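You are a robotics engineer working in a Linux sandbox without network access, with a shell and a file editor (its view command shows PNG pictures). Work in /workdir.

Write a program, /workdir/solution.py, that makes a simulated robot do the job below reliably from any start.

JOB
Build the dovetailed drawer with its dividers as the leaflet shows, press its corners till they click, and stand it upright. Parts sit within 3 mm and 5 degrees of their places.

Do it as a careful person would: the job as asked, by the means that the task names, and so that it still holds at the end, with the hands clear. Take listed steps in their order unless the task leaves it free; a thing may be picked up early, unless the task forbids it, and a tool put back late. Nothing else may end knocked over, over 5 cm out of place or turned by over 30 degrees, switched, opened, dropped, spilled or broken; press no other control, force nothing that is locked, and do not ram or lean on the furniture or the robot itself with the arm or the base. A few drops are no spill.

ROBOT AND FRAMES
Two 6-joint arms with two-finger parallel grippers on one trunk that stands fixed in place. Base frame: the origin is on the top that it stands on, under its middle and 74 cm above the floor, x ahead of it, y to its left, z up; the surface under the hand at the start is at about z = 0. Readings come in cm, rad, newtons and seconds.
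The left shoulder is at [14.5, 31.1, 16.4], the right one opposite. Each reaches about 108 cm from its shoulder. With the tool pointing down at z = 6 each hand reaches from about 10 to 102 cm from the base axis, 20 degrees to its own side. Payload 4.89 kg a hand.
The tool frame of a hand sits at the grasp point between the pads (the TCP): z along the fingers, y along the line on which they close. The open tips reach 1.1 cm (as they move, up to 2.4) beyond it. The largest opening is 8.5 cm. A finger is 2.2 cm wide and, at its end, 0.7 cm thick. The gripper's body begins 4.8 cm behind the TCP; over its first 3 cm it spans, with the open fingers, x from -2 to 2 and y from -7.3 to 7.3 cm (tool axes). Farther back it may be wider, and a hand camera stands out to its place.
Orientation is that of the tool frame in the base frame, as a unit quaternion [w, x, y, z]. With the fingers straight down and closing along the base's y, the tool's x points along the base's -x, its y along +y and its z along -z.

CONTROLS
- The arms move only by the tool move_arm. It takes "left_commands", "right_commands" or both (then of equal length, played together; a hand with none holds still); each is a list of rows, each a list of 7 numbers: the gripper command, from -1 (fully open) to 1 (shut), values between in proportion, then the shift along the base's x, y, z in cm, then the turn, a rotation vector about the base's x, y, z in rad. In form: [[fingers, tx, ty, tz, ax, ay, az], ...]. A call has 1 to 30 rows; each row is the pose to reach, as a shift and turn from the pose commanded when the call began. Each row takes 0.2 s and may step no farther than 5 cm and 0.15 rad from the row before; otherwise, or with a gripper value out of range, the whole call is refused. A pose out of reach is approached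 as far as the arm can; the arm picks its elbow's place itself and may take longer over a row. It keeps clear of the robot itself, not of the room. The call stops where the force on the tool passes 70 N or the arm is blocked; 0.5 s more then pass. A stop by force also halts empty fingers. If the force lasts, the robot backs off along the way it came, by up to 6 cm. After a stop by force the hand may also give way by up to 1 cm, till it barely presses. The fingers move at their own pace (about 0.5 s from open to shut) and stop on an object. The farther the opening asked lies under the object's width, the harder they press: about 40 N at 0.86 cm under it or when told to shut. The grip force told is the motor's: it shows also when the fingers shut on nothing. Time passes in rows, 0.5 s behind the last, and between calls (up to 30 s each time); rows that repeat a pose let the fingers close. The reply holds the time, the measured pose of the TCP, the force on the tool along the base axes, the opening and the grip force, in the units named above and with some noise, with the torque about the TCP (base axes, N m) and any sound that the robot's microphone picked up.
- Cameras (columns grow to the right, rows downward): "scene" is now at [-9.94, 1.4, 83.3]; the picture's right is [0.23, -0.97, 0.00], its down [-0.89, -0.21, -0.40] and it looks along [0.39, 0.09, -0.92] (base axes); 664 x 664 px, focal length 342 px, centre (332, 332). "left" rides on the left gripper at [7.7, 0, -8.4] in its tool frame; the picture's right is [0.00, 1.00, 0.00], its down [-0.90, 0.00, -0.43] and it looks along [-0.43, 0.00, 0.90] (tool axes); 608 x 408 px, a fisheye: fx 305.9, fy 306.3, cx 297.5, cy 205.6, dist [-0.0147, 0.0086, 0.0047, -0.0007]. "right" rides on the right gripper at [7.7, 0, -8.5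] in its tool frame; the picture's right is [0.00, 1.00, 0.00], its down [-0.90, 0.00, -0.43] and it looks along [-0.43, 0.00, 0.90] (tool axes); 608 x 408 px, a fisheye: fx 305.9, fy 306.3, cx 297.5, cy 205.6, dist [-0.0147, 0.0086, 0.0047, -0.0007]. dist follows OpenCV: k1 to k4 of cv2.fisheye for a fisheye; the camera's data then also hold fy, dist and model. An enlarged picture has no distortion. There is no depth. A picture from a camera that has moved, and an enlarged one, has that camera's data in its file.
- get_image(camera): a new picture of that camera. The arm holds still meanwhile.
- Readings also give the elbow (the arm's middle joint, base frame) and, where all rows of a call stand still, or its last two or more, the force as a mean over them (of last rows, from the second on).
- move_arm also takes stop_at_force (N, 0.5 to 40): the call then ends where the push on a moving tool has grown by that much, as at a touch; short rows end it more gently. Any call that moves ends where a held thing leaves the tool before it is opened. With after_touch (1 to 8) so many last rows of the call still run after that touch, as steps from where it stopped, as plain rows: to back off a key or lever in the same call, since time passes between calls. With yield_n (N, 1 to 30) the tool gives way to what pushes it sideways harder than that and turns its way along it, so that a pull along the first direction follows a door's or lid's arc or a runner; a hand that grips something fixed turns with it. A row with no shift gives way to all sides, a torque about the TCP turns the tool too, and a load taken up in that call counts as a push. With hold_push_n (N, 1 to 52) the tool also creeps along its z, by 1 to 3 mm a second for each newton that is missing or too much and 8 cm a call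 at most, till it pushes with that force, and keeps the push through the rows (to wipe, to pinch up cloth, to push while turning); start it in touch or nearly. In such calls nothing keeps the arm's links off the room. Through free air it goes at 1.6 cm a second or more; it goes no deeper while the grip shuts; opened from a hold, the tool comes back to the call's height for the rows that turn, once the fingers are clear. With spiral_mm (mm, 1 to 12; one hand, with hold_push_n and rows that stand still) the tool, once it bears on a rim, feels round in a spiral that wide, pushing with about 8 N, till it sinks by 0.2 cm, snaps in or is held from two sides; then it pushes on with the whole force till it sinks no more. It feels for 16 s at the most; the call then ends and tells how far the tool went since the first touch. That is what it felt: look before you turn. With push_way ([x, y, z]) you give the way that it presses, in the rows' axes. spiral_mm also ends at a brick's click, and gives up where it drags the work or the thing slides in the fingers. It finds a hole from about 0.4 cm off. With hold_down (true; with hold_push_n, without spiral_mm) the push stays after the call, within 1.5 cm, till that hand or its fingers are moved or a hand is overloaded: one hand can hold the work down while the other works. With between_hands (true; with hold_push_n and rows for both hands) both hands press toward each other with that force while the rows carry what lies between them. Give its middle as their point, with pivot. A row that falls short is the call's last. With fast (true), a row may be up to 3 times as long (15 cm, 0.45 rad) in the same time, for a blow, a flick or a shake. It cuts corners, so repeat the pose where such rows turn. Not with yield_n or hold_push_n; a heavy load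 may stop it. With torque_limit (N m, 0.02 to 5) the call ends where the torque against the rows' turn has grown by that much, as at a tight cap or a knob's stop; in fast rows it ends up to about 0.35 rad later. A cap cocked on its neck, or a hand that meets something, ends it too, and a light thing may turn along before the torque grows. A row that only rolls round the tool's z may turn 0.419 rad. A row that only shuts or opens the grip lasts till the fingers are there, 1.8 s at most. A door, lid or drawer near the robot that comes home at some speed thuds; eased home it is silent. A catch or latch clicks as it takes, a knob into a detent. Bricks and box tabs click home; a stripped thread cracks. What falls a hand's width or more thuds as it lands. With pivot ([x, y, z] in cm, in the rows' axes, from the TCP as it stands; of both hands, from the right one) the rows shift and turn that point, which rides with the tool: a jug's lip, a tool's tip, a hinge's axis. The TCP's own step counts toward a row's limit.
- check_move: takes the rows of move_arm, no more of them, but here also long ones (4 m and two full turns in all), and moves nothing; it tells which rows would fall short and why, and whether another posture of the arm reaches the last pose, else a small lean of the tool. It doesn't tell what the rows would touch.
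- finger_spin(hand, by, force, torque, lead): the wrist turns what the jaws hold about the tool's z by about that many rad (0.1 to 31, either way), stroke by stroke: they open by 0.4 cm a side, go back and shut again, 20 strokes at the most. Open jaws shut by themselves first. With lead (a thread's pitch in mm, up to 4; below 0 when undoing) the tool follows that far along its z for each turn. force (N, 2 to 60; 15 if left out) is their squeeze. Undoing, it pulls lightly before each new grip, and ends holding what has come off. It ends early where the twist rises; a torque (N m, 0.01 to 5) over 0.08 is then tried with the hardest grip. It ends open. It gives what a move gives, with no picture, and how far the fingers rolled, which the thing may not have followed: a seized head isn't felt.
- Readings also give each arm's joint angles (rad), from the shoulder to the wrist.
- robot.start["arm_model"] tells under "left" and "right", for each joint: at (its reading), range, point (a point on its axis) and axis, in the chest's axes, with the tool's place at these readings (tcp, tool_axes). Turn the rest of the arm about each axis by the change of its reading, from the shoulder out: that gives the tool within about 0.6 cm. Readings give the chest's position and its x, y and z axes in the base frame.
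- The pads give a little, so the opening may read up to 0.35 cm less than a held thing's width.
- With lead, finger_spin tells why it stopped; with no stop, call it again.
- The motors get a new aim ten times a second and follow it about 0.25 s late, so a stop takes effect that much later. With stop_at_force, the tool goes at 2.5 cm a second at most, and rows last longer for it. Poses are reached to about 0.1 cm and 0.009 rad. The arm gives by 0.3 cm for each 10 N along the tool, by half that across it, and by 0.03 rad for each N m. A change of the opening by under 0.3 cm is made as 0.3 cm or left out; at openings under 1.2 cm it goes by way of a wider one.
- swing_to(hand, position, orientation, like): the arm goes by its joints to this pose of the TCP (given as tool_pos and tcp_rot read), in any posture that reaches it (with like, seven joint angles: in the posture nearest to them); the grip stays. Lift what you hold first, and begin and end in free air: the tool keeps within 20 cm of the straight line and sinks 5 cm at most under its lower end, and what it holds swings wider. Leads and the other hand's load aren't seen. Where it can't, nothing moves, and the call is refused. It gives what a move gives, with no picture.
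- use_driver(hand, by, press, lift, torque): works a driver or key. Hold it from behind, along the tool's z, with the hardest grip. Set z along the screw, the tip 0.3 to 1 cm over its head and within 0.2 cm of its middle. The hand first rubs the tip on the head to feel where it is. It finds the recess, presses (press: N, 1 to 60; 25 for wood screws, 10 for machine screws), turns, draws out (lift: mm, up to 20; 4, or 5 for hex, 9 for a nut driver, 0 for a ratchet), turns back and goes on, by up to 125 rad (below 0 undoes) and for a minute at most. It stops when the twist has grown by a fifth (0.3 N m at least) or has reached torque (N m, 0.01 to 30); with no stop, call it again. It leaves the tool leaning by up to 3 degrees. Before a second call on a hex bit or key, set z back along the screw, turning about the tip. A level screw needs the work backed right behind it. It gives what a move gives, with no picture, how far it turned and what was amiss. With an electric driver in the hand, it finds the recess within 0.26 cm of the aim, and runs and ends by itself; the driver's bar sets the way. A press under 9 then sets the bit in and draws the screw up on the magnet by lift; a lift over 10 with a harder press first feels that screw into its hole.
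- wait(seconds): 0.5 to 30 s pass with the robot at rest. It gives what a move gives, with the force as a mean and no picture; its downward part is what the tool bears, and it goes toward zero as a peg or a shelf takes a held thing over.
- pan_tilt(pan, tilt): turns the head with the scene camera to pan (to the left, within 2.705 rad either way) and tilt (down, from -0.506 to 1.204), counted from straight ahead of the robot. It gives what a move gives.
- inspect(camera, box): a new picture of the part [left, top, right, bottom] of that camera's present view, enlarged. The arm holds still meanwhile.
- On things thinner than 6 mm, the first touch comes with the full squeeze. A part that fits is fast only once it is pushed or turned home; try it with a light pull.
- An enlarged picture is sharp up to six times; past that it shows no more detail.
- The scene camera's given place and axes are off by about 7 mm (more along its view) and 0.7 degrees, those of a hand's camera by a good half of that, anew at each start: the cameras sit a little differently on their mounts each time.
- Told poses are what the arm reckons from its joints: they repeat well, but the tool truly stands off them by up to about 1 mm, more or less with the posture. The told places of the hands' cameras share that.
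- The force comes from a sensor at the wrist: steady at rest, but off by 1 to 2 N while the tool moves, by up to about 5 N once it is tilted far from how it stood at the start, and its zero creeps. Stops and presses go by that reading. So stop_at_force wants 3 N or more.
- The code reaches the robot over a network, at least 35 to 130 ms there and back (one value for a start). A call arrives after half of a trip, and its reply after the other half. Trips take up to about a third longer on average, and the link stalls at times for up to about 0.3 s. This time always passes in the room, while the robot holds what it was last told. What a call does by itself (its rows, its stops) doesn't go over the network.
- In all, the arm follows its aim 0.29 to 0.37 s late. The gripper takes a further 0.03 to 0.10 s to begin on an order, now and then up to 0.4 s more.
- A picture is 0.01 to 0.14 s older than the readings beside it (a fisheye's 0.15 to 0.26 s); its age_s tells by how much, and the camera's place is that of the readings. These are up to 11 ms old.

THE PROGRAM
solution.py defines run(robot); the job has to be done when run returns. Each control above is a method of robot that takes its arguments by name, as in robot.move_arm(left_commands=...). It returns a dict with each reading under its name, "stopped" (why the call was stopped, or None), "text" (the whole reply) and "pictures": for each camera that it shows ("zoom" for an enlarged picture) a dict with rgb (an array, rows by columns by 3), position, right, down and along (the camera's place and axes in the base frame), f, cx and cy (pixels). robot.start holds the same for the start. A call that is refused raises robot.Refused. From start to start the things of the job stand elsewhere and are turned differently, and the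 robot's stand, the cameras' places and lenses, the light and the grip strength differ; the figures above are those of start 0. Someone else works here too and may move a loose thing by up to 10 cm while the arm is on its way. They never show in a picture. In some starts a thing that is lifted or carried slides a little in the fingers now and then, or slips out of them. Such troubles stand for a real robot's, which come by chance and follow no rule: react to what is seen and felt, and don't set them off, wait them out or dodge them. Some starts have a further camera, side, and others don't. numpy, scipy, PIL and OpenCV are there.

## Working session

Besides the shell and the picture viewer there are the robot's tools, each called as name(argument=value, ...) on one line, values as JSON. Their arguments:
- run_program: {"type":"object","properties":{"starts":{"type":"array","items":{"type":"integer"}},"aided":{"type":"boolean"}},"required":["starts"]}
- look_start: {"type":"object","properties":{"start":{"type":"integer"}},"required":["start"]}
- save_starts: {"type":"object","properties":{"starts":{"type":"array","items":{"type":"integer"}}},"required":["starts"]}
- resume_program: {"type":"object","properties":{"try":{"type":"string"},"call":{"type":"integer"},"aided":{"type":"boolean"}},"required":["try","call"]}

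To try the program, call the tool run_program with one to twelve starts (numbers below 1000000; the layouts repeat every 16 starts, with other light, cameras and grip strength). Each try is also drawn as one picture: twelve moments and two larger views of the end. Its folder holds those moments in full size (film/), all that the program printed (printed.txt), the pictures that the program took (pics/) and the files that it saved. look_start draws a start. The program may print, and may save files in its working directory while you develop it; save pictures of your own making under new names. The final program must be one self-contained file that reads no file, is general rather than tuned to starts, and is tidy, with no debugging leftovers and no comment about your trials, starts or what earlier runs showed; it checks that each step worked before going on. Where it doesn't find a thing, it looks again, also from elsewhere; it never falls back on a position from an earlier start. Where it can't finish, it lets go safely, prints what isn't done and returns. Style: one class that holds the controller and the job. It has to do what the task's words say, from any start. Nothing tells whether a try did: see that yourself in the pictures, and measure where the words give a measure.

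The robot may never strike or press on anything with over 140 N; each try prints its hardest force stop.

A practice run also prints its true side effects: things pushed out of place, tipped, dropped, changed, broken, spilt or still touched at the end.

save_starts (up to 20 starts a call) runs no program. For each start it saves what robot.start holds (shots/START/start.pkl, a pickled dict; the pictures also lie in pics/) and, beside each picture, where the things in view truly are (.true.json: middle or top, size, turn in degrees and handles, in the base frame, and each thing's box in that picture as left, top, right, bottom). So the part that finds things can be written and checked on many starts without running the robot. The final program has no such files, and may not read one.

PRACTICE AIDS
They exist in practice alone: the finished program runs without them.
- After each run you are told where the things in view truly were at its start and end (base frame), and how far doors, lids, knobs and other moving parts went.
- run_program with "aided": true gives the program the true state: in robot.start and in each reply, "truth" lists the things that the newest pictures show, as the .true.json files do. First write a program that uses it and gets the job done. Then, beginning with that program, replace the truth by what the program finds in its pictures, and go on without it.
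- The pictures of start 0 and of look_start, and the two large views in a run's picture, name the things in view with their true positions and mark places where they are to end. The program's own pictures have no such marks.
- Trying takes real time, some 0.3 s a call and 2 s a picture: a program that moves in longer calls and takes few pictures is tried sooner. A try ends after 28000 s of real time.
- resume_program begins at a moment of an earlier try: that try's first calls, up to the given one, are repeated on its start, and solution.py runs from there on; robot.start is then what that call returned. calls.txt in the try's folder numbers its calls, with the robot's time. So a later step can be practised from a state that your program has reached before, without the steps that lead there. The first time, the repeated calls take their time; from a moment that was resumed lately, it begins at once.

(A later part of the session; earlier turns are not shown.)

```bash
cd /workdir; cat src/g_job.py; cat src/x_bottom.py src/x_drops.py
```

```text
    # ------------------------------------------------------------ the job

    def tipping(self, standing, others):
        """How well the drawer can be laid on its underside from this pose, held by its back, and by which hand."""
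        floor = as_balls(apply(standing, FOOTPRINT))
        spare = min([2.0, self.inside_mat(apply(standing, (0, -WIDTH / 2, 0)))[0] - 5, gap(floor, POLE).min() - 4]
                    + [clearance(floor, body).min() - 1 for body in others])
        tools = [standing @ TIPPING_GRASP @ shift(z=-8)] + [standing @ spin(X, angle) @ TIPPING_GRASP for angle in (0, 45, 90)]
        tools.append(tools[-1] @ shift(z=-6))
        rooms = {hand: min(self.room(hand, tool, bodies, 3.5) for tool in tools) if spare > -1 else spare
                 for hand in HANDS for bodies in [others + self.fixtures(hand)]}
        hand = max(HANDS, key=lambda hand: min(rooms[hand], 2) - np.linalg.norm(self.arms[hand].base - tools[2][:3, 3]) / 100)
        return min(spare, rooms[hand]), hand

    def choose_site(self):
        """Picks the left side's pose on the mat, and the order of the walls, for the most room to build the drawer
        and tip it over; after each setback it asks for less."""
        side, walls = self.drawer, [self.parts[name] for name in WALLS]
        middle = min(block(range(10, 60), range(-40, 41), [0]), key=lambda place: -self.inside_mat(place)[0])
        level, rest, sites = Record(shape=side.shape, pose=shift(z=0.2)), self.things(side, *walls), [(-0.2, side.pose)]
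        for yaw, dx, dy in itertools.product(range(-70, 71, 10), range(-8, 9, 2), range(-10, 11, 2)):
            site = slid(level, middle + (dx, dy, 0.7), yaw)
            shoulder = min(np.linalg.norm((apply(site, side.shape.box) - arm.base)[:, :2], axis=1).min()
                           for arm in self.arms.values())
            aside = np.linalg.norm(apply(site, (0, -WIDTH / 2, 0)) - middle)
            sites.append((0.003 * abs(yaw) + 0.03 * aside + 0.2 * max(26 - shoulder, 0), site))
        slanted = {wall.name: [hold for hold in holds(wall) if hold.offset in (0, 3) and hold.tool[:3, 2] @ hold.up > -0.8]
                   for wall in walls}

        def gaps(site, first, second):
            laid, raised = (Record(shape=part.shape, pose=site) for part in (side, first))
            yield 2.0 if self.inside_mat(apply(site, side.shape.box)).min() > 0.5 else 0.0
            if len(self.setbacks) < 1:
                yield self.tipping(site, rest)[0]
            if len(self.setbacks) < 2:
                yield self.plan(second, site, rest + [laid, raised], slanted[second.name])[0]
                yield self.plan(first, site, rest + [laid, second], slanted[first.name])[0]

        choice = roomiest((cost + extra, gaps(site, *order), (site, order))
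                          for cost, site in sites for extra, order in ((0, walls), (0.2, walls[::-1])))[1]
        if not choice:
            raise Trouble("there is no room on the mat to build the drawer")
        self.site, self.walls = choice[0], [wall.name for wall in choice[1]]

    def off_site(self):
        return abs(corners(self.drawer) - apply(self.site, self.drawer.shape.box)).max() > 2

    def lay_down(self):
        """Brings the drawer, as far as it is built, to its site."""
        drawer = self.drawer
        if drawer.lost:
            self.find(drawer)
        if self.site is None:
            self.choose_site()
        if self.off_site():
            hand = self.fetch(drawer, self.site)
            self.travel(hand, shift(z=3.5) @ self.site @ inverse(drawer.grip))
            self.move(hand, shift(z=-0.3) @ self.site @ inverse(drawer.grip), 0.3, guard=5)
            self.release(hand, 8.5)
            drawer.pose, drawer.fallen = self.site, False
            self.spot(hand, drawer)
            if self.off_site():
                raise Trouble(f"the {drawer.name} is not where it was laid")

    def fit_in(self, name):
        """Brings a part over its seat while the other hand watches, and pushes it home."""
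        part, drawer, clicks = self.parts.get(name), self.drawer, self.clicks
        if part is None:
            return
        if drawer.lost:
            self.find(drawer)
        if name in WALLS and len(self.setbacks) % 2:
            self.lay_down()
        hand = self.fetch(part, drawer.pose)
        seated = drawer.pose @ part.seat
        ready, tool = shift(z=part.ready) @ seated, seated @ inverse(part.grip)
        self.travel(hand, shift(z=part.ready + 5) @ tool)
        if name == "front" or name == "back" and part.fallen:
            self.examine(hand, part)
        watched = self.vantage(OTHER[hand], apply(ready, part.keys), part.sights @ ready[:3, :3].T, (19, 23, 28, 34),
                               [part, drawer], [tool, shift(z=part.ready / 2) @ tool, tool @ shift(z=-6)])
        self.look(hand, part, watched, False)
        if np.linalg.norm(difference(tool, seated @ inverse(part.grip), -15 * Z)[:3]) > 2:
            raise Trouble(f"the {name} has slid in the fingers")
        self.align(hand, part, watched)
        self.sink(hand, part)
        self.press(hand, 8, clicks + (name in WALLS))
        if self.clicks == clicks:
            self.move(hand, self.tool(hand), 0.3)
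            if not self.seated(hand, part, watched):
                raise Trouble(f"the {name} does not sit in its place")
        self.members.append((self.parts.pop(name).shape, part.seat))
        drawer.name, drawer.shape, drawer.sure = "drawer", union(self.members), 0.5
        drawer.handle = part.shape if name == "right side" else drawer.handle
        self.release(hand, part.width + part.slack + 0.5 * (part.width > 1))

    def fit_walls(self):
        for name in self.walls:
            self.fit_in(name)

    def press_corners(self):
        """Presses each end of the right side, and through its wall the corner below, till all has clicked."""
        drawer = self.drawer
        if drawer.lost:
            self.find(drawer)
        for count, x in enumerate((8.2, -8.2) * 2):
            if count > 1 and self.clicks >= CLICKS:
                return
            options = []
            for hand, yaw in itertools.product(HANDS, range(0, 360, 45)):
                tool = pinch((x, HEIGHT / 2, WIDTH), yaw, 0, 0)
                goal, bodies = drawer.pose @ tool, self.fixtures(hand) + self.things(drawer)
                cost = np.linalg.norm(difference(self.aim[hand], goal) * [1, 1, 1, 9, 9, 9]) / 100 + yaw % 90 / 100
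                options.append((cost + self.whim(hand, goal), self.gaps(hand, goal, 7 * Z, 8.5, bodies, [drawer]), (hand, tool)))
            choice = roomiest(options)[1]
            if not choice:
                raise Trouble("there is no room to press the corners")
            hand, tool = choice
            self.park(OTHER[hand])
            self.fingers(hand, 8.5)
            self.travel(hand, shift(z=7) @ drawer.pose @ tool)
            self.spot(hand, drawer)
            self.touch(hand, drawer.pose @ tool)
            self.press(hand, 25, CLICKS, 0.4)
            self.move(hand, shift(z=5) @ drawer.pose @ tool, 0.5)

    def stand_upright(self):
        """Takes the drawer by its back and tips it over its lower edge, after carrying it clear if need be."""
        drawer = self.drawer
        if drawer.lost:
            self.find(drawer)
        if drawer.pose[2, 1] > 0.9:
            return
        if len(self.setbacks) % 2:
            self.lay_down()
        others = self.things(drawer)
        offset = max(block(range(-12, 13, 3), range(-12, 13, 3), [0]), key=lambda offset: min(
            self.tipping(pose(offset) @ drawer.pose, others)[0], 0.5) - 0.02 * np.linalg.norm(offset))
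        spare, hand = self.tipping(pose(offset) @ drawer.pose, others)
        if spare < (-0.5 if self.setbacks else 0.1):
            raise Trouble("there is no room to tip the drawer over")
        self.park(OTHER[hand])
        self.fingers(hand, 3.5)
        self.travel(hand, drawer.pose @ TIPPING_GRASP @ shift(z=-8))
        self.spot(hand, drawer)
        self.move(hand, drawer.pose @ TIPPING_GRASP @ shift(z=-4))
        if self.move(hand, drawer.pose @ TIPPING_GRASP, 0.4, guard=6):
            raise Trouble("the fingers did not get round the back")
        self.fingers(hand, 0)
        if abs(self.opening(hand) - BACK.thick) > 0.35:
            self.fingers(hand, 3.5)
            raise Trouble("the fingers did not get hold of the back")
        drawer.grip, drawer.width, drawer.origin = inverse(self.tool(hand)) @ drawer.pose, BACK.thick, drawer.pose
        self.held[hand] = drawer
        standing, lift, angle = pose(offset) @ drawer.pose, 0.1, 0
        if offset.any():
            self.move(hand, shift(z=1.2) @ self.aim[hand], 0.3)
            self.move(hand, pose(offset) @ self.aim[hand], 0.5, guard=15)
            self.move(hand, standing @ inverse(drawer.grip), 0.2, guard=8)
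        while angle < 90:
            goal = shift(z=lift) @ standing @ spin(X, angle + 15) @ inverse(drawer.grip)
            if not self.move(hand, goal, 0.8, guard=12):
                angle += 15
            elif lift < 0.8:
                lift += 0.15
            else:
                raise Trouble("the drawer does not tip over")
        self.move(hand, shift(z=-lift - 0.1) @ self.aim[hand], 0.1, guard=6)
        self.release(hand, 3.5)
        drawer.pose = standing @ spin(X, 90)
        self.check_drawer()

    def check_drawer(self):
        """Sees from above that the drawer, with all that is in it so far, stands as it should."""
        if not self.locate(self.drawer, self.overview(centre(self.drawer))):
            raise Trouble("the drawer does not stand as it should")

    def recover(self):
        """Backs the hands away from the work; a held part stays in the hand."""
        for hand, part in self.held.items():
            if part is self.drawer and len(self.members) > 1:
                self.move(hand, shift(z=-7) @ self.aim[hand], 0.3, guard=6)
                part.lost = part.fallen = True
                self.release(hand, 3.5)
            elif part:
                lowest = apply(part.pose, part.shape.points)[:, 2].min()
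                top = apply(self.drawer.pose, self.drawer.shape.points)[:, 2].max() if part is not self.drawer else 0
                self.move(hand, shift(z=np.clip(min(top, part.ready + 20) + 3 - lowest, 0, part.ready + 3)) @ self.aim[hand], 0.5, guard=20)
            elif self.aim[hand][2, 3] < 25:
                self.back_off(hand)

    def let_go(self):
        """Sets down what is still held near where it came from, and takes the hands away."""
        for hand, part in self.held.items():
            if part:
                self.park(OTHER[hand])
                ways = part.origin @ inverse(part.grip), pose((apply(part.origin, part.shape.middle) - centre(part)) * [1, 1, 0]) @ self.aim[hand]
                self.play(hand, self.route(hand, shift(z=6) @ ways[0]) or self.route(hand, ways[1]) or [])
                self.move(hand, shift(z=-0.3 - corners(part)[:, 2].min()) @ self.aim[hand], 0.3, guard=5)
                self.release(hand, part.width + part.slack)
                part.lost = part.fallen = True
        for hand in sorted(HANDS, key=lambda hand: -self.aim[hand][2, 3]):
            self.park(hand)

    def attempt(self, step, *arguments):
        """Runs a step; tells what went wrong, if anything did."""
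        try:
            step(*arguments)
        except (Trouble, self.robot.Refused) as trouble:
            print(f"{self.now['clock']:.0f} s: {trouble}")
            return str(trouble)
        return None

    def persist(self, step, *arguments):
        """Tries a step till it works, the more differently the more often the same trouble comes; False if it does not."""
        self.setbacks, self.mood = [], np.zeros_like(self.mood)
        while len(self.setbacks) < TRIES:
            trouble = self.attempt(step, *arguments)
            if trouble is None:
                return True
            self.mood = self.dice.normal(0, 0.05 + 0.15 * self.setbacks.count(trouble), self.mood.shape)
            self.setbacks.append(trouble)
            self.attempt(self.recover)
            if self.setbacks.count(trouble) == 5:
                self.attempt(self.let_go)
        return False

    def build(self):
        steps = [("find the parts", self.survey)]
        steps += [(f"calibrate the {hand} camera", self.calibrate, hand) for hand in HANDS[::-1]]
        steps += [("lay the left side on the mat", self.lay_down), ("fit the back and the front", self.fit_walls)]
        steps += [(f"fit the {name}", self.fit_in, name) for name in ("bottom", "right side")]
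        steps += [("press the corners", self.press_corners), ("stand the drawer upright", self.stand_upright)]
        steps += [(f"fit the {name}", self.fit_in, name) for name in self.parts if "divider" in name]
        steps += [("check the drawer", self.check_drawer)]
        while steps and self.persist(*steps[0][1:]):
            steps.pop(0)
        undone = [step[0] for step in steps] + ["make the corners click"] * (self.clicks < CLICKS)
        undone += ["take the hands away"] * (not self.persist(self.let_go))
        print("Not done: " + "; ".join(undone) if undone else "The drawer is built and stands upright.")


def run(robot):
    DrawerBuilder(robot).build()
import os as _os
_N = int(_os.getcwd().split('start')[-1].split('_')[0].split('/')[0]) if 'start' in _os.getcwd() else 0
SEED = 0
_rng = np.random.default_rng(_N + 1000 * SEED)
_dropped = set()
_travel = DrawerBuilder.travel
def travel(self, hand, goal):
    part = self.held[hand]
    if part and part.name not in _dropped and part.name == 'bottom':
        _dropped.add(part.name)
        path = self.route(hand, goal)
        k = int(_rng.integers(1, min(len(path), 22)))
        self.play(hand, path[:k])
        LOG('DROP', part.name, 'row', k, 'of', len(path), centre(part))
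        self.jaw[hand] = float(np.clip(1 - (part.width + 1) / 4.25, -1, 1))
        self.play(hand, path[k:k + 2])
        self.fingers(hand, 0)
    _travel(self, hand, goal)
DrawerBuilder.travel = travel
_retrieve = DrawerBuilder.retrieve
def retrieve(self, part, place):
    part.looks = getattr(part, 'looks', 0) + 1
    if part.looks > 4: raise Trouble('enough looks')
    return _retrieve(self, part, place)
DrawerBuilder.retrieve = retrieve
_persist = DrawerBuilder.persist
def persist(self, step, *a):
    if a and a[0] == 'right side': return False
    return _persist(self, step, *a)
DrawerBuilder.persist = persist
_play = DrawerBuilder.play
def play(self, hand, path, guard=None):
    names = [f.name for f in _tb.extract_stack()]
    if 'scoop' in names and names[-2] == 'scoop':
        for k in range(0, len(path), 8):
            _play(self, hand, path[k:k + 8] + [path[k:k + 8][-1]] * 2)
            LOG('  scoop', self.tool(hand)[:3, 3], self.force(hand), self.force(OTHER[hand]))
            cv2.imwrite(f'd{_S.calls:04d}_scoop.jpg', self.robot._r.get_image(camera=OTHER[hand])['pictures'][OTHER[hand]]['rgb'][..., ::-1]); _S.calls += 1
        return False
    r = _play(self, hand, path, guard)
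    if 'scoop' in names and 'travel' not in names and 'park' not in names: LOG('  play', hand, self.tool(hand)[:3, 3], self.force(hand), f'{self.opening(hand):.2f}')
    return r
if WATCH := True: DrawerBuilder.play = play
import os as _os
_N = int(_os.getcwd().split('start')[-1]) if 'start' in _os.getcwd() else 0
_rng = np.random.default_rng(_N)
_dropped = set()
def DROP(name):
    return name in ('left side', 'back', 'front', 'right side') if _N % 4 == 0 else 'divider' in name or _N % 4 == 3 and name == 'bottom'
_travel = DrawerBuilder.travel
def travel(self, hand, goal):
    part = self.held[hand]
    if part and part.name not in _dropped and DROP(part.name):
        _dropped.add(part.name)
        path = self.route(hand, goal)
        k = int(_rng.integers(1, min(len(path), 32)))
        self.play(hand, path[:k])
        LOG('DROP', part.name, 'row', k, 'of', len(path), centre(part))
        self.jaw[hand] = float(np.clip(1 - (part.width + 1) / 4.25, -1, 1))
        self.play(hand, path[k:k + 2])
        self.fingers(hand, 0)
    if _N % 4 == 1 and (part and part.name == 'front' or not part and len(self.members) == 5 and self.clicks == 3 and abs(self.opening(hand) - 3.5) < 0.2) and len(self.members) not in _dropped:
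        _dropped.add(len(self.members))
        self.site = slid(Record(pose=self.site, shape=self.members[0][0]), apply(self.site, self.members[0][0].middle) + (1, 2.5 * (-1) ** len(self.members), 0), 4)
        self.park(hand)
        raise Trouble('fake move')
    _travel(self, hand, goal)
DrawerBuilder.travel = travel
_retrieve = DrawerBuilder.retrieve
def retrieve(self, part, place):
    part.looks = getattr(part, 'looks', 0) + 1
    if part.looks > 4: raise Trouble('enough looks')
    return _retrieve(self, part, place)
DrawerBuilder.retrieve = retrieve
_persist = DrawerBuilder.persist
def persist(self, step, *a):
    ok = _persist(self, step, *a)
    if not ok and a and 'divider' in a[0]:
        LOG('GAVE UP', a)
        _persist(self, self.let_go)
        return True
    return ok
DrawerBuilder.persist = persist
```

```bash
cd /workdir; cat src/x_debug.py | head -140; ls runs/051_start78 | head -30; grep -n "stop\|force" runs/051_start78/calls.txt | grep -v stop_at_force | head; cat runs/051_start78/printed.txt | head -30
```

```text
import resource as _res, time as _time, pickle as _pickle, traceback as _tb, sys as _sys
np.set_printoptions(precision=2, suppress=True, linewidth=200)
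_log = open('log.txt', 'w')
_S = Record(calls=0, pics=0, last=None, truth=[], depth=0, b=None)
def LOG(*a):
    print(f"[{_S.calls} t{_S.b.now['clock']:.0f} c{_time.process_time():.0f}]", *a, file=_log, flush=True)
class _Counter:
    def __init__(self, robot): self._r = robot
    def __getattr__(self, k):
        v = getattr(self._r, k)
        if k in ('start', 'Refused') or not callable(v): return v
        def call(**kw):
            _S.calls += 1
            r = v(**kw)
            if r.get('heard') or r.get('stopped'): LOG('   reply', r.get('heard'), '|', str(r.get('stopped'))[11:95])
            for line in str(r.get('text')).split('\n'):
                if 'leant' in line or 'struck' in line: LOG('   LEANT', line); print('LEANT', line)
            if r.get('truth'): _S.truth = r['truth']
            return r
        return call
def _overlay(view, bodies, scenery=()):
    im = np.clip(view.image * float(np.clip(110 / view.image.mean(), 1, 2.5)), 0, 255).astype(np.uint8)
    cols = [(0, 255, 255), (255, 0, 255), (255, 255, 0), (0, 255, 0), (80, 120, 255), (255, 80, 80)]
    for i, b in enumerate(bodies):
        e = visible_edges(view, b, list(bodies) + list(scenery))
        for p, n, r in zip(e.pixels, e.normals, e.reach):
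            t = np.array([-n[1], n[0]]) * r * 0.45
            cv2.line(im, tuple(((p - t) * 16).astype(int).tolist()), tuple(((p + t) * 16).astype(int).tolist()), cols[i % 6], 1, cv2.LINE_AA, 4)
    return im
def _save(tag, views, bodies, scenery=()):
    for k, v in enumerate(views):
        cv2.imwrite(f"d{_S.calls:04d}_{tag.replace(' ', '_')}_{k}.jpg", _overlay(v, bodies, scenery)[..., ::-1], [cv2.IMWRITE_JPEG_QUALITY, 88])
def _where(b):
    return f"{centre(b)} x{heading(b.pose[:3, 0]):.1f} y{heading(b.pose[:3, 1]):.1f} up{b.pose[2, :3]}"
_fit = fit
def fit(views, bodies, scenery=(), *a, **k):
    _S.last = views, bodies, scenery
    return _fit(views, bodies, scenery, *a, **k)
def _wrap(name, after=None, before=None):
    old = getattr(DrawerBuilder, name)
    def new(self, *a, **k):
        r = None
        if before: before(self, *a, **k)
        try:
            r = old(self, *a, **k)
            return r
        finally:
            if after:
                try: after(self, r, *a, **k)
                except Exception: LOG('dbg', _tb.format_exc()[-300:])
    new.__name__ = name
    setattr(DrawerBuilder, name, new)
def _a_spot(self, r, hand, part, *a, **k):
    LOG(f"spot {hand} {part.name} {_where(part)} share {part.share:.2f} seen {part.seen}")
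    _save('spot_' + part.name, *_S.last)
def _a_look(self, r, hand, part, watched, close):
    LOG(f"look {part.name} close {close} share {part.share:.2f}/{self.drawer.share:.2f} misfit {self.misfit(part).ravel()}")
    _save('look_' + part.name, *_S.last)
def _a_locate(self, r, part, views):
    LOG(f"locate {part.name} views {len(views)} {_where(part)} merit {part.merit:.2f} ok {r}")
    if views and (not r or len(views) == 1): _save('locate_' + part.name, views[-1:], self.group(part))
def _a_cal(self, r, hand):
    LOG(f"calibrate {hand} share {self.drawer.share:.2f} mount {difference(SAME, self.cameras[hand].pose) * [1, 1, 1, 57, 57, 57]} side {_where(self.drawer)}")
def _a_fetch(self, r, part, base):
    if r:
        t = self.tool(r); p = base @ part.seat @ inverse(part.grip)
        LOG(f"fetched {part.name} by {r} width {self.opening(r):.2f} along {t[:3, 2]} place {p[:3, 3]} along {p[:3, 2]}")
def _a_vantage(self, r, hand, *a, **k):
    LOG(f"vantage {hand} {r} {self.tool(hand)[:3, 3]} along {self.tool(hand)[:3, 2]}")
def _a_site(self, r):
    LOG('site', None if self.site is None else _where(Record(pose=self.site, shape=self.drawer.shape)), 'same' if self.site is self.drawer.pose else '')
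def _a_sink(self, r, hand, part):
    LOG('sunk', self.misfit(part).ravel(), 'force', self.force(hand))
def _a_press(self, r, hand, *a, **k):
    LOG('pressed', a, 'force', self.force(hand), 'clicks', self.clicks, 'z', f"{self.tool(hand)[2, 3]:.2f}", self.misfit(self.held[hand]).ravel() if self.held[hand] else '')
def _b_persist(self, step, *a):
    LOG('STEP', step.__name__, *a, 'rss', _res.getrusage(0).ru_maxrss // 1024)
    with open(f'state_{_S.calls:04d}.pkl', 'wb') as f:
        _pickle.dump(({k: v for k, v in vars(self).items() if k != 'robot'}, _S.done), f)
def _a_persist(self, r, step, *a):
    _S.done += 1
_wrap('spot', _a_spot); _wrap('look', _a_look); _wrap('locate', _a_locate); _wrap('calibrate', _a_cal)
_wrap('fetch', _a_fetch); _wrap('vantage', _a_vantage); _wrap('choose_site', _a_site); _wrap('sink', _a_sink); _wrap('press', _a_press)
_wrap('persist', _a_persist, _b_persist)
_tinit = Trouble.__init__
def _trouble(self, *a):
    LOG('TROUBLE', *a, '<', ' < '.join(f.name for f in _tb.extract_stack()[::-1][1:9] if f.name != 'new'))
    _tinit(self, *a)
Trouble.__init__ = _trouble
def _a_pick_out(self, r, part, views):
    t = _S.truth['things'] if isinstance(_S.truth, dict) else _S.truth
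    true = [(x['name'], x['centre'], x['yaw'], x['tilt']) for x in t or [] if part.name.split()[-1] in x['name'] and part.name.split()[-2:][0] in x['name']]
    LOG(f"pick_out {part.name} views {len(views)} {_where(part)} merit {part.merit:.2f} ok {not part.lost} TRUE {true}")
    _save('out_' + part.name, views, [part], self.things(part))
    with open(f'out_{_S.calls:04d}.pkl', 'wb') as f:
        for v in views: v.maps = {}
        _pickle.dump(({k: v for k, v in vars(self).items() if k != 'robot'}, part.name, [Record(**{**vars(v), 'image': np.float16(v.image), 'mask': np.uint8(v.mask)}) for v in views], true), f)
def _a_clasp(self, r, hand, part, hold):
    t = self.tool(hand)
    LOG(f"clasp {hand} {part.name} hold w{hold.width:.1f} o{hold.offset} lean {np.degrees(np.arccos(-hold.tool[:3, 2] @ hold.up)):.0f} at {t[:3, 3]} along {t[:3, 2]} opening {self.opening(hand):.2f} force {self.force(hand)}")
def _b_gauge(self, hand, part, *a):
    _S.pose = part.pose
def _a_gauge(self, r, hand, part, views, far, beside=()):
    d = difference(_S.pose, part.pose, part.shape.middle)
    if not beside or far > 2: LOG(f"gauge {part.name} share {part.share:.2f} seen {part.seen} slid {np.linalg.norm(d[:3]):.2f} cm {np.degrees(np.linalg.norm(d[3:])):.1f} deg")
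    if not beside: _save('gauge_' + part.name, views, [part])
_wrap('pick_out', _a_pick_out); _wrap('clasp', _a_clasp); _wrap('gauge', _a_gauge, _b_gauge)
def _a_examine(self, r, hand, part):
    LOG('examined', part.name); _save('examine_' + part.name, _S.last[0], [part])
def _a_drag(self, r, part):
    LOG('dragged', part.name, {h: self.aim[h][:3, 3] for h in HANDS})
_wrap('examine', _a_examine); _wrap('drag', _a_drag)
RESUME = None
def run(robot):
    _S.done = 0
    if RESUME:
        b = DrawerBuilder.__new__(DrawerBuilder)
        state, done = _pickle.load(open(RESUME, 'rb'))
        vars(b).update(state); b.robot = _Counter(robot); b.now = robot.start
        _S.calls = int(RESUME[-8:-4])
        names = dict(b.parts)
        skip, old = [done], DrawerBuilder.persist
        if done > 7: skip[0] -= sum(n not in b.parts for n in make_parts() if 'divider' in n)
        def persist(self, *a):
            if skip[0]:
                skip[0] -= 1
                return True
            return old(self, *a)
        DrawerBuilder.persist = persist
        _S.done = done
    else:
        b = DrawerBuilder(_Counter(robot))
    _S.b = b
    b.build()
    LOG('END')
calls.txt
d0018_locate_leaflet_0.jpg
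d0044_spot_left_side_0.jpg
d0046_spot_left_side_0.jpg
d0056_spot_left_side_0.jpg
d0059_spot_back_0.jpg
d0061_spot_back_0.jpg
d0070_look_back_0.jpg
d0070_look_back_1.jpg
d0079_look_back_0.jpg
d0079_look_back_1.jpg
d0079_look_back_2.jpg
d0079_look_back_3.jpg
d0093_spot_front_0.jpg
d0095_spot_front_0.jpg
d0104_examine_front_0.jpg
d0104_examine_front_1.jpg
d0108_look_front_0.jpg
d0108_look_front_1.jpg
d0117_examine_front_0.jpg
d0117_examine_front_1.jpg
d0121_look_front_0.jpg
d0121_look_front_1.jpg
d0127_look_front_0.jpg
d0127_look_front_1.jpg
d0127_look_front_2.jpg
d0127_look_front_3.jpg
d0140_spot_bottom_0.jpg
d0142_spot_bottom_0.jpg
d0156_out_bottom_0.jpg
293 s: the front has slid in the fingers
399 s: the bottom slipped out of the fingers
449 s: there is no room to take the bottom
Not done: fit the right side; press the corners; stand the drawer upright; fit the first long divider; fit the second long divider; fit the first short divider; fit the second short divider; check the drawer; make the corners click
```

```bash
cd /workdir; for s in 64 37 55 70 73; do echo == $s; cut -c1-160 runs/051_start$s/printed.txt | head -30; done
```

```text
== 64
375 s: the bottom slipped out of the fingers
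450 s: the fingers did not get round the bottom
547 s: the fingers did not get round the bottom
Not done: fit the right side; press the corners; stand the drawer upright; fit the first long divider; fit the second long divider; fit the first short divider;
== 37
404 s: the bottom slipped out of the fingers
438 s: the fingers did not get round the bottom
450 s: the fingers did not get round the bottom
463 s: the fingers did not get round the bottom
475 s: the fingers did not get round the bottom
487 s: the fingers did not get round the bottom
512 s: the fingers did not get round the bottom
524 s: the fingers did not get round the bottom
537 s: the fingers did not get round the bottom
LEANT the right wrist leant on something, up to 27 N
LEANT the right wrist leant on something, up to 26 N
615 s: the bottom has slid in the fingers
Not done: fit the right side; press the corners; stand the drawer upright; fit the first long divider; fit the second long divider; fit the first short divider;
== 55
342 s: the bottom slipped out of the fingers
396 s: there is no room to take the bottom
472 s: there is no room to take the bottom
514 s: there is no room to take the bottom
518 s: enough looks
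521 s: enough looks
525 s: enough looks
528 s: enough looks
528 s: enough looks
534 s: enough looks
534 s: enough looks
534 s: enough looks
Not done: fit the bottom; fit the right side; press the corners; stand the drawer upright; fit the first long divider; fit the second long divider; fit the firs
== 70
280 s: the front slipped out of the fingers
409 s: the bottom slipped out of the fingers
450 s: there is no room to take the bottom
494 s: there is no room to take the bottom
536 s: there is no room to take the bottom
578 s: there is no room to take the bottom
582 s: enough looks
585 s: enough looks
589 s: enough looks
592 s: enough looks
592 s: enough looks
598 s: enough looks
598 s: enough looks
Not done: fit the bottom; fit the right side; press the corners; stand the drawer upright; fit the first long divider; fit the second long divider; fit the firs
== 73
152 s: the left side is not where it was
183 s: the left side slipped out of the fingers
317 s: the back does not go in
490 s: the bottom slipped out of the fingers
542 s: there is no room to take the bottom
587 s: there is no room to take the bottom
635 s: there is no room to take the bottom
684 s: there is no room to take the bottom
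688 s: enough looks
691 s: enough looks
695 s: enough looks
698 s: enough looks
698 s: enough looks
703 s: enough looks
703 s: enough looks
Not done: fit the bottom; fit the right side; press the corners; stand the drawer upright; fit the first long divider; fit the second long divider; fit the firs
```

```bash
cd /workdir; grep -n "STEP fit_in bottom" -A60 runs/051_start78/log.txt | cut -c1-210 | sed -n 8,62p; echo; grep -n "DROP" -A14 runs/051_start37/log.txt | cut -c1-230
```

```text
67-[149 t399 c57] TROUBLE the bottom slipped out of the fingers < feel < play < play < fingers < travel < fit_in < attempt < persist
68-[151 t403 c57] vantage left True [45.31 33.94 32.88] along [-0.13 -0.23 -0.97]
69-[153 t407 c57] vantage left True [21.16 21.2  31.88] along [ 0.59 -0.01 -0.8 ]
70-[155 t411 c58] vantage left True [43.01  5.66 32.13] along [ 0.01  0.39 -0.92]
71-[156 t411 c63] pick_out bottom views 3 [44.36 17.71  0.95] x164.3 y-56.7 up[0.05 1.   0.04] merit 0.93 ok True TRUE []
72-[163 t440 c63]    reply None | row 8 (right hand): the force on the tool changed by as much as was asked; the comma
73-[166 t446 c63] pressed (10,) force [-1.74 -2.59 11.72] clicks 2 z 3.16 
74-[167 t446 c63]    reply None | row 11 (right hand): the force on the tool passed its limit at 70 N (the readings ar
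75-[167 t449 c63] dragged bottom {'left': array([34., 60., 35.]), 'right': array([49.96,  7.79,  2.97])}
76-[167 t449 c63] TROUBLE there is no room to take the bottom < pick_up < fetch < fit_in < attempt < persist < persist
77-[171 t466 c64] vantage left True [55.97 37.58 27.71] along [-0.38 -0.65 -0.66]
78-[173 t470 c64] vantage left True [35.45 21.09 34.71] along [ 0.13 -0.2  -0.97]
79-[175 t473 c65] vantage left True [55.41  5.61 32.05] along [-0.34  0.19 -0.92]
80-[176 t473 c69] pick_out bottom views 3 [46.34 14.35  0.44] x162.9 y-56.9 up[0.01 1.   0.  ] merit 0.96 ok True TRUE []
81-[177 t480 c69]   play left [55.46  5.5  32.04] [-0.62 -1.92  0.47] 0.00
82-[179 t486 c70]   play left [49.85 24.18  3.72] [-0.73 -2.31  0.66] 0.00
83-[180 t486 c70]    reply None | row 10 (left hand): the force on the tool changed by as much as was asked; the comma
84-[180 t489 c70]   play left [49.85 24.16  2.66] [-1.2 -1.8  1.8] 0.00
85-[181 t490 c70]   play left [49.86 24.15  2.63] [-2.14 -1.3   6.02] 0.00
86-[182 t492 c70]   play left [49.86 24.15  2.63] [-4.48 -0.71 12.95] 0.00
87-[182 t492 c70] pressed (8,) force [-4.48 -0.71 12.95] clicks 2 z 2.63 
88-[183 t494 c70]   play right [ 33.97 -59.99  35.02] [ 0.45  0.07 -0.27] 4.96
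89-[186 t505 c70]   play right [44.23  7.36  3.4 ] [ 0.16 -0.09  0.14] 4.96
90-[187 t505 c70]    reply None | row 8 (right hand): the force on the tool changed by as much as was asked; the comma
91-[187 t507 c70]   play right [44.22  7.37  2.54] [ 0.3 -0.1  0.8] 4.96
92-[188 t507 c70]    reply None | row 18 (right hand): the force on the tool changed by as much as was asked; the comm
93-[188 t511 c70]   play right [44.76  9.31  2.52] [-0.3 -2.4  0.3] 4.99
94-[189 t514 c70]   scoop [44.74  9.1   5.4 ] [-1.72 -3.57  0.42] [ 0.    2.03 -0.23]
95-[191 t517 c70]   scoop [44.7   9.07  9.07] [ -5.75 -11.27   4.6 ] [ 2.68  7.53 -0.61]
96-[193 t520 c70]   scoop [45.49 11.68 10.93] [ -5.09 -12.81   7.19] [ 2.99 11.42 15.87]
97-[195 t521 c70]   scoop [45.49 11.66 10.95] [-1.48  0.    0.26] [ 1.71  4.23 16.15]
98-[197 t522 c70]   play right [45.49 11.66 10.95] [-1.42  0.12  0.25] 4.99
99-[198 t524 c70]   play right [45.52 11.61 10.98] [-0.87  0.5   0.83] 0.43
100-[198 t524 c70] clasp right bottom hold w0.4 o0 lean 0 at [45.52 11.61 10.98] along [ 0.23  0.74 -0.63] opening 0.43 force [-0.87  0.5   0.83]
101-[199 t527 c70]   play left [52.29 23.61  8.06] [-0.68 -1.76  0.08] 0.00
102-[200 t530 c70]   play right [45.45 11.68 16.86] [-1.3   0.52 -2.87] 0.43
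103-[201 t536 c70] fetched bottom by right width 0.40 along [ 0.23  0.74 -0.64] place [35.04 23.79 17.96] along [-0.  0. -1.]
104-[204 t551 c75] vantage left True [41.41 34.66 24.96] along [-0.43 -0.77 -0.48]
105-[206 t551 c76] gauge bottom share 0.78 seen 173 slid 0.50 cm 0.3 deg
106-[206 t551 c76] look bottom close False share 0.78/0.73 misfit [ 1.35 -1.24 22.8   0.38  0.31 22.74]
107-[213 t560 c78] look bottom close True share 0.87/0.76 misfit [ 0.01  0.02 17.83  0.03 -0.   17.64]
108-[221 t588 c78]    reply None | row 22 (right hand): the force on the tool changed by as much as was asked; the comm
109-[221 t594 c78] sunk [-0.07  0.14  0.   -0.06  0.12 -0.02] force [ 0.4 -0.5  0.2]
110-[224 t598 c78] pressed (8, 2) force [-0.75 -0.98 10.07] clicks 2 z 18.25 [-0.05  0.12 -0.   -0.04  0.1  -0.03]
111-[227 t600 c80] gauge bottom share 0.78 seen 169 slid 0.10 cm 0.5 deg
112-[227 t600 c80] look bottom close False share 0.78/0.74 misfit [-0.07 -0.05  0.   -0.06 -0.06  0.08]
113-[230 t608 c80] STEP let_go rss 284
114-[233 t622 c80] END

60:[147 t402 c55] DROP bottom row 4 of 48 [ 51.05 -38.57  22.43]
61-[148 t402 c55]    reply thud | 
62-[149 t404 c55] TROUBLE the bottom slipped out of the fingers < feel < play < play < fingers < travel < fit_in < attempt < persist
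63-[151 t409 c55] vantage right True [ 64.96 -26.25  32.16] along [-0.34 -0.19 -0.92]
64-[153 t413 c56] vantage right True [ 41.77 -43.35  33.59] along [ 0.33  0.28 -0.9 ]
65-[155 t417 c56] vantage right True [ 61.91 -58.99  28.41] along [-0.16  0.69 -0.71]
66-[156 t417 c62] pick_out bottom views 3 [ 56.18 -35.37   6.58] x-72.8 y17.3 up[-0.   -0.68  0.73] merit 0.85 ok True TRUE []
67-[159 t431 c63] spot right bottom [ 56.15 -35.38   6.6 ] x-72.7 y17.4 up[-0.   -0.68  0.73] share 0.88 seen 90
68-[161 t434 c64] spot right bottom [ 56.42 -36.26   6.6 ] x-72.4 y17.8 up[-0.   -0.68  0.73] share 0.87 seen 143
69-[163 t437 c64]    reply None | row 3 (right hand): the force on the tool changed by as much as was asked; the comma
70-[163 t438 c64] TROUBLE the fingers did not get round the bottom < clasp < pick_up < fetch < fit_in < attempt < persist
71-[163 t438 c64] clasp right bottom hold w0.4 o7 lean 30 at [ 56.94 -21.57  12.58] along [-0.01 -0.91 -0.41] opening 4.00 force [ 0.4 -0.3 -0.1]
72-[166 t444 c65] spot right bottom [ 56.12 -35.19   6.57] x-72.6 y17.5 up[-0.   -0.69  0.73] share 0.79 seen 92
73-[168 t447 c65] spot right bottom [ 56.47 -35.89   6.54] x-72.2 y17.8 up[-0.   -0.7   0.72] share 0.83 seen 137
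74-[170 t449 c65]    reply None | row 3 (right hand): the force on the tool changed by as much as was asked; the comma
```

```bash
cd /workdir; grep -n "scoop\|clasp\|TROUBLE\|pick_out" runs/051_start64/log.txt | cut -c1-200 | tail -42; grep -n "scoop \|TROUBLE" runs/051_start68/log.txt | cut -c1-200 | tail -12
```

```text
22:[50 t158 c35] clasp left left side hold w5.6 o0 lean 0 at [31.83  9.31  2.26] along [-0.01 -0.   -1.  ] opening 5.59 force [-0.17 -0.95  0.68]
29:[66 t194 c36] clasp left back hold w5.6 o0 lean 45 at [29.74 40.98  2.31] along [-0.7  -0.07 -0.71] opening 5.59 force [-0.8   0.36 -1.52]
41:[97 t268 c42] clasp left front hold w5.6 o1.5 lean 45 at [32.34 31.41  2.31] along [-0.71  0.01 -0.7 ] opening 5.59 force [-1.31  0.54 -1.45]
56:[136 t367 c51] clasp right bottom hold w0.4 o0 lean 0 at [ 45.39 -27.25  18.15] along [-0.03 -0.   -1.  ] opening 0.41 force [-0.13 -0.4   0.46]
60:[140 t375 c51] TROUBLE the bottom slipped out of the fingers < feel < play < play < fingers < travel < fit_in < attempt < persist
64:[147 t390 c57] pick_out bottom views 3 [42.69 -8.04  0.32] x-8.7 y81.6 up[-0.   -1.    0.02] merit 0.96 ok True TRUE []
78:[161 t440 c58]   scoop [ 41.96 -13.31   5.3 ] [-1.79 -5.69 -0.02] [ 0.19  5.88 -0.1 ]
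79:[163 t444 c58]   scoop [ 41.88 -13.42   8.97] [ -4.59 -14.67   2.95] [0.65 9.88 0.28]
80:[165 t447 c58]   scoop [ 42.24 -11.66  11.23] [ -9.52 -35.27  13.46] [ 1.85 17.32 16.98]
81:[167 t449 c58]   scoop [ 42.2  -11.6   11.23] [ -8.53 -32.28  11.82] [ 1.89 18.54 17.97]
83:[169 t450 c58] TROUBLE the fingers did not get round the bottom < clasp < scoop < pick_up < fetch < fit_in < attempt
84:[169 t450 c58] clasp right bottom hold w0.4 o0 lean 0 at [ 42.22 -11.57  11.22] along [ 0.12  0.73 -0.67] opening 5.53 force [ -8.05 -31.28  11.2 ]
88:[181 t489 c65] pick_out bottom views 3 [43.29 -4.35  0.36] x-9.4 y-46.4 up[-0.  1. -0.] merit 0.97 ok True TRUE []
101:[194 t537 c66]   scoop [42.46 -9.56  5.25] [-1.56 -4.71 -0.4 ] [ 0.61  4.37 -0.86]
102:[196 t540 c66]   scoop [42.48 -9.71  9.  ] [ -5.23 -14.87   2.69] [ 1.52  9.68 -0.58]
103:[198 t544 c66]   scoop [42.72 -7.92 11.17] [-10.05 -33.89  12.96] [ 3.1  17.64 16.2 ]
104:[200 t546 c66]   scoop [42.73 -7.89 11.16] [ -9.45 -31.05  11.21] [ 3.24 18.38 16.99]
106:[202 t547 c66] TROUBLE the fingers did not get round the bottom < clasp < scoop < pick_up < fetch < fit_in < attempt
107:[202 t547 c66] clasp right bottom hold w0.4 o0 lean 0 at [42.76 -7.85 11.16] along [ 0.13  0.73 -0.67] opening 5.56 force [ -8.98 -29.57  10.43]
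111:[213 t578 c72] pick_out bottom views 3 [44.09 -0.24  0.37] x-10.4 y-34.8 up[-0.01  1.   -0.  ] merit 0.96 ok True TRUE []
124:[225 t624 c72]   scoop [43.15 -5.35  5.3 ] [-2.05 -5.8   0.07] [ 0.71  5.14 -0.43]
125:[227 t627 c72]   scoop [43.17 -5.46  8.98] [ -5.14 -12.7    3.08] [ 2.44  9.57 -1.11]
126:[229 t630 c72]   scoop [43.61 -2.77 10.84] [-3.26 -2.8  -0.46] [ 0.52  8.73 13.05]
127:[231 t631 c72]   scoop [43.61 -2.77 10.84] [-3.11 -1.98 -1.29] [ 0.02  5.23 13.07]
130:[234 t634 c72] clasp right bottom hold w0.4 o0 lean 0 at [43.6 -2.8 10.9] along [ 0.14  0.76 -0.63] opening 0.44 force [-2.86 -1.23 -0.04]
60:[148 t378 c51] TROUBLE the bottom slipped out of the fingers < feel < play < play < fingers < travel < fit_in < attempt < persist
78:[170 t443 c58]   scoop [43.11 -3.02  5.37] [-2.15 -3.33 -0.13] [ 3.14  3.2  -0.64]
79:[172 t446 c58]   scoop [43.06 -3.03  9.02] [-7.92 -9.11  2.89] [ 7.04  7.37 -1.24]
80:[174 t449 c59]   scoop [45.11 -1.21 10.91] [-2.6  -3.15  1.38] [ 2.63  4.78 11.58]
81:[176 t451 c59]   scoop [45.1  -1.22 10.92] [ 0.9  -1.74 -0.76] [ 1.77  3.27 11.44]
85:[180 t457 c59] TROUBLE the left arm did not get through (out of reach) < play < play < move < back_off < scoop < pick_up < fetch
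```

```bash
cd /workdir; sed -n 64,90p runs/051_start68/log.txt | cut -c1-200; sed -n 176,182p runs/051_start68/calls.txt | cut -c1-600
```

```text
[155 t394 c58] pick_out bottom views 3 [47.15  0.56  0.38] x-47.8 y174.4 up[-0.01 -1.   -0.01] merit 0.96 ok True TRUE []
[157 t407 c58]   play left [34.01 60.01 34.99] [-0.28 -0.08 -0.45] 0.00
[160 t418 c58]   play left [54.87  7.55  3.27] [ 0.   -0.03 -0.24] 0.00
[161 t418 c58]    reply None | row 9 (left hand): the force on the tool changed by as much as was asked; the comman
[161 t420 c58]   play left [54.87  7.56  2.37] [0.3 0.2 0. ] 0.00
[162 t421 c58]   play left [54.87  7.56  2.37] [-1.11  0.97  4.61] 0.00
[163 t423 c58]   play left [54.87  7.56  2.37] [-1.75 -1.35  9.04] 0.00
[163 t423 c58] pressed (8,) force [-1.75 -1.35  9.04] clicks 2 z 2.37 
[164 t424 c58]   play right [ 33.95 -59.95  35.04] [ 0.28  0.16 -0.61] 5.04
[167 t434 c58]   play right [41.66 -4.31  3.25] [ 0.19 -0.2   0.37] 5.04
[168 t434 c58]    reply None | row 7 (right hand): the force on the tool changed by as much as was asked; the comma
[168 t436 c58]   play right [41.7  -4.29  2.53] [-0.1  0.   1. ] 5.04
[169 t436 c58]    reply None | row 18 (right hand): the force on the tool changed by as much as was asked; the comm
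[169 t441 c58]   play right [43.27 -2.84  2.52] [-1.5 -1.3  1.1] 5.08
[170 t443 c58]   scoop [43.11 -3.02  5.37] [-2.15 -3.33 -0.13] [ 3.14  3.2  -0.64]
[172 t446 c58]   scoop [43.06 -3.03  9.02] [-7.92 -9.11  2.89] [ 7.04  7.37 -1.24]
[174 t449 c59]   scoop [45.11 -1.21 10.91] [-2.6  -3.15  1.38] [ 2.63  4.78 11.58]
[176 t451 c59]   scoop [45.1  -1.22 10.92] [ 0.9  -1.74 -0.76] [ 1.77  3.27 11.44]
[178 t452 c59]   play right [45.1  -1.22 10.92] [ 0.81 -1.71 -0.73] 5.08
[179 t454 c59]   play right [45.09 -1.25 10.95] [ 1.04 -1.52 -0.34] 0.40
[179 t454 c59] clasp right bottom hold w0.4 o0 lean 0 at [45.09 -1.25 10.95] along [ 0.57  0.52 -0.63] opening 0.40 force [ 1.04 -1.52 -0.34]
[180 t457 c59] TROUBLE the left arm did not get through (out of reach) < play < play < move < back_off < scoop < pick_up < fetch
[185 t478 c59] fetched bottom by right width 0.40 along [ 0.57  0.52 -0.64] place [32.79 14.56 17.95] along [ 0.  0. -1.]
[189 t495 c62] vantage left True [41.7  23.31 24.51] along [-0.62 -0.62 -0.48]
[191 t495 c63] gauge bottom share 0.75 seen 170 slid 0.79 cm 0.6 deg
[191 t495 c63] look bottom close False share 0.75/0.65 misfit [ 0.66  0.26 22.5   0.65  0.29 22.39]
[200 t510 c65] look bottom close True share 0.90/0.71 misfit [-0.16 -0.15 17.79 -0.16 -0.14 17.76]
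176 450.9 s move_arm
177 451.0 s get_image
178 452.1 s move_arm
179 453.5 s move_arm
180 457.1 s move_arm
181 460.6 s move_arm
182 467.0 s move_arm
```

```bash
cd /workdir/dev; cat ed.py t24.py; ls ../runs/051_start55/out* ../runs/051_start66/out*; grep -h "pick_out" ../runs/051_start55/log.txt ../runs/051_start66/log.txt | cut -c1-150
```

```text
def sub(f,a,b,n=1):
    f='/workdir/src/'+f
    s=open(f).read(); assert s.count(a)>=1,(f,a); open(f,'w').write(s.replace(a,b) if n==0 else s.replace(a,b,n))
def swap(f,start,end,new):
    f='/workdir/src/'+f
    s=open(f).read(); i=s.index(start); j=s.index(end,i+1) if end else len(s); open(f,'w').write(s[:i]+new+s[j:])
from fake import *
import final,sys
sys.modules['solution']=final
def loadout(run,call):
    state,name,views,true=pickle.load(open(f'/workdir/runs/{run}/out_{call:04d}.pkl','rb'))
    b=load(run,0); play=b.play; vars(b).update(state); b.play=play
    return b,b.parts[name]
if __name__=='__main__':
    b,p=loadout(sys.argv[1],int(sys.argv[2]))
    old=final.roomiest
    def spy(options):
        options=[(c,list(g),ch) for c,g,ch in options]
        for c,g,ch in sorted(options,key=lambda o:-min(o[1]))[:12]: print(round(c,2),np.array(g),ch[0],round(heading(ch[2][:3,0])),ch[4])
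        raise SystemExit
    final.roomiest=spy
    b.scoop(p)
../runs/051_start55/out_0143.pkl
../runs/051_start55/out_0159.pkl
../runs/051_start55/out_0166.pkl
../runs/051_start55/out_0184.pkl
../runs/051_start66/out_0150.pkl
../runs/051_start66/out_0156.pkl
../runs/051_start66/out_0162.pkl
../runs/051_start66/out_0168.pkl
[143 t364 c61] pick_out bottom views 3 [36.81 -6.75  0.09] x0.1 y35.8 up[-0.  1.  0.] merit 0.51 ok True TRUE []
[159 t413 c70] pick_out bottom views 3 [37.7  -5.93  0.03] x90.0 y-97.9 up[0.01 1.   0.  ] merit 0.46 ok False TRUE []
[166 t435 c78] pick_out bottom views 3 [37.66 -5.95  0.  ] x90.0 y43.9 up[-0.01  1.   -0.01] merit 0.44 ok False TRUE []
[184 t491 c87] pick_out bottom views 3 [37.66 -5.86  0.07] x90.0 y-13.7 up[ 0.  1. -0.] merit 0.46 ok False TRUE []
[150 t385 c60] pick_out bottom views 3 [37.63  4.13  0.06] x89.9 y78.6 up[-0.  1. -0.] merit 0.43 ok False TRUE []
[156 t405 c67] pick_out bottom views 3 [36.87 16.68 -0.05] x179.9 y-61.9 up[0.01 1.   0.01] merit 0.39 ok False TRUE []
[162 t422 c74] pick_out bottom views 3 [26.33  4.14  0.01] x89.8 y165.4 up[-0.  1.  0.] merit 0.47 ok False TRUE []
[168 t442 c82] pick_out bottom views 3 [36.85 16.72  0.03] x179.9 y54.8 up[ 0.  1. -0.] merit 0.42 ok False TRUE []
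```

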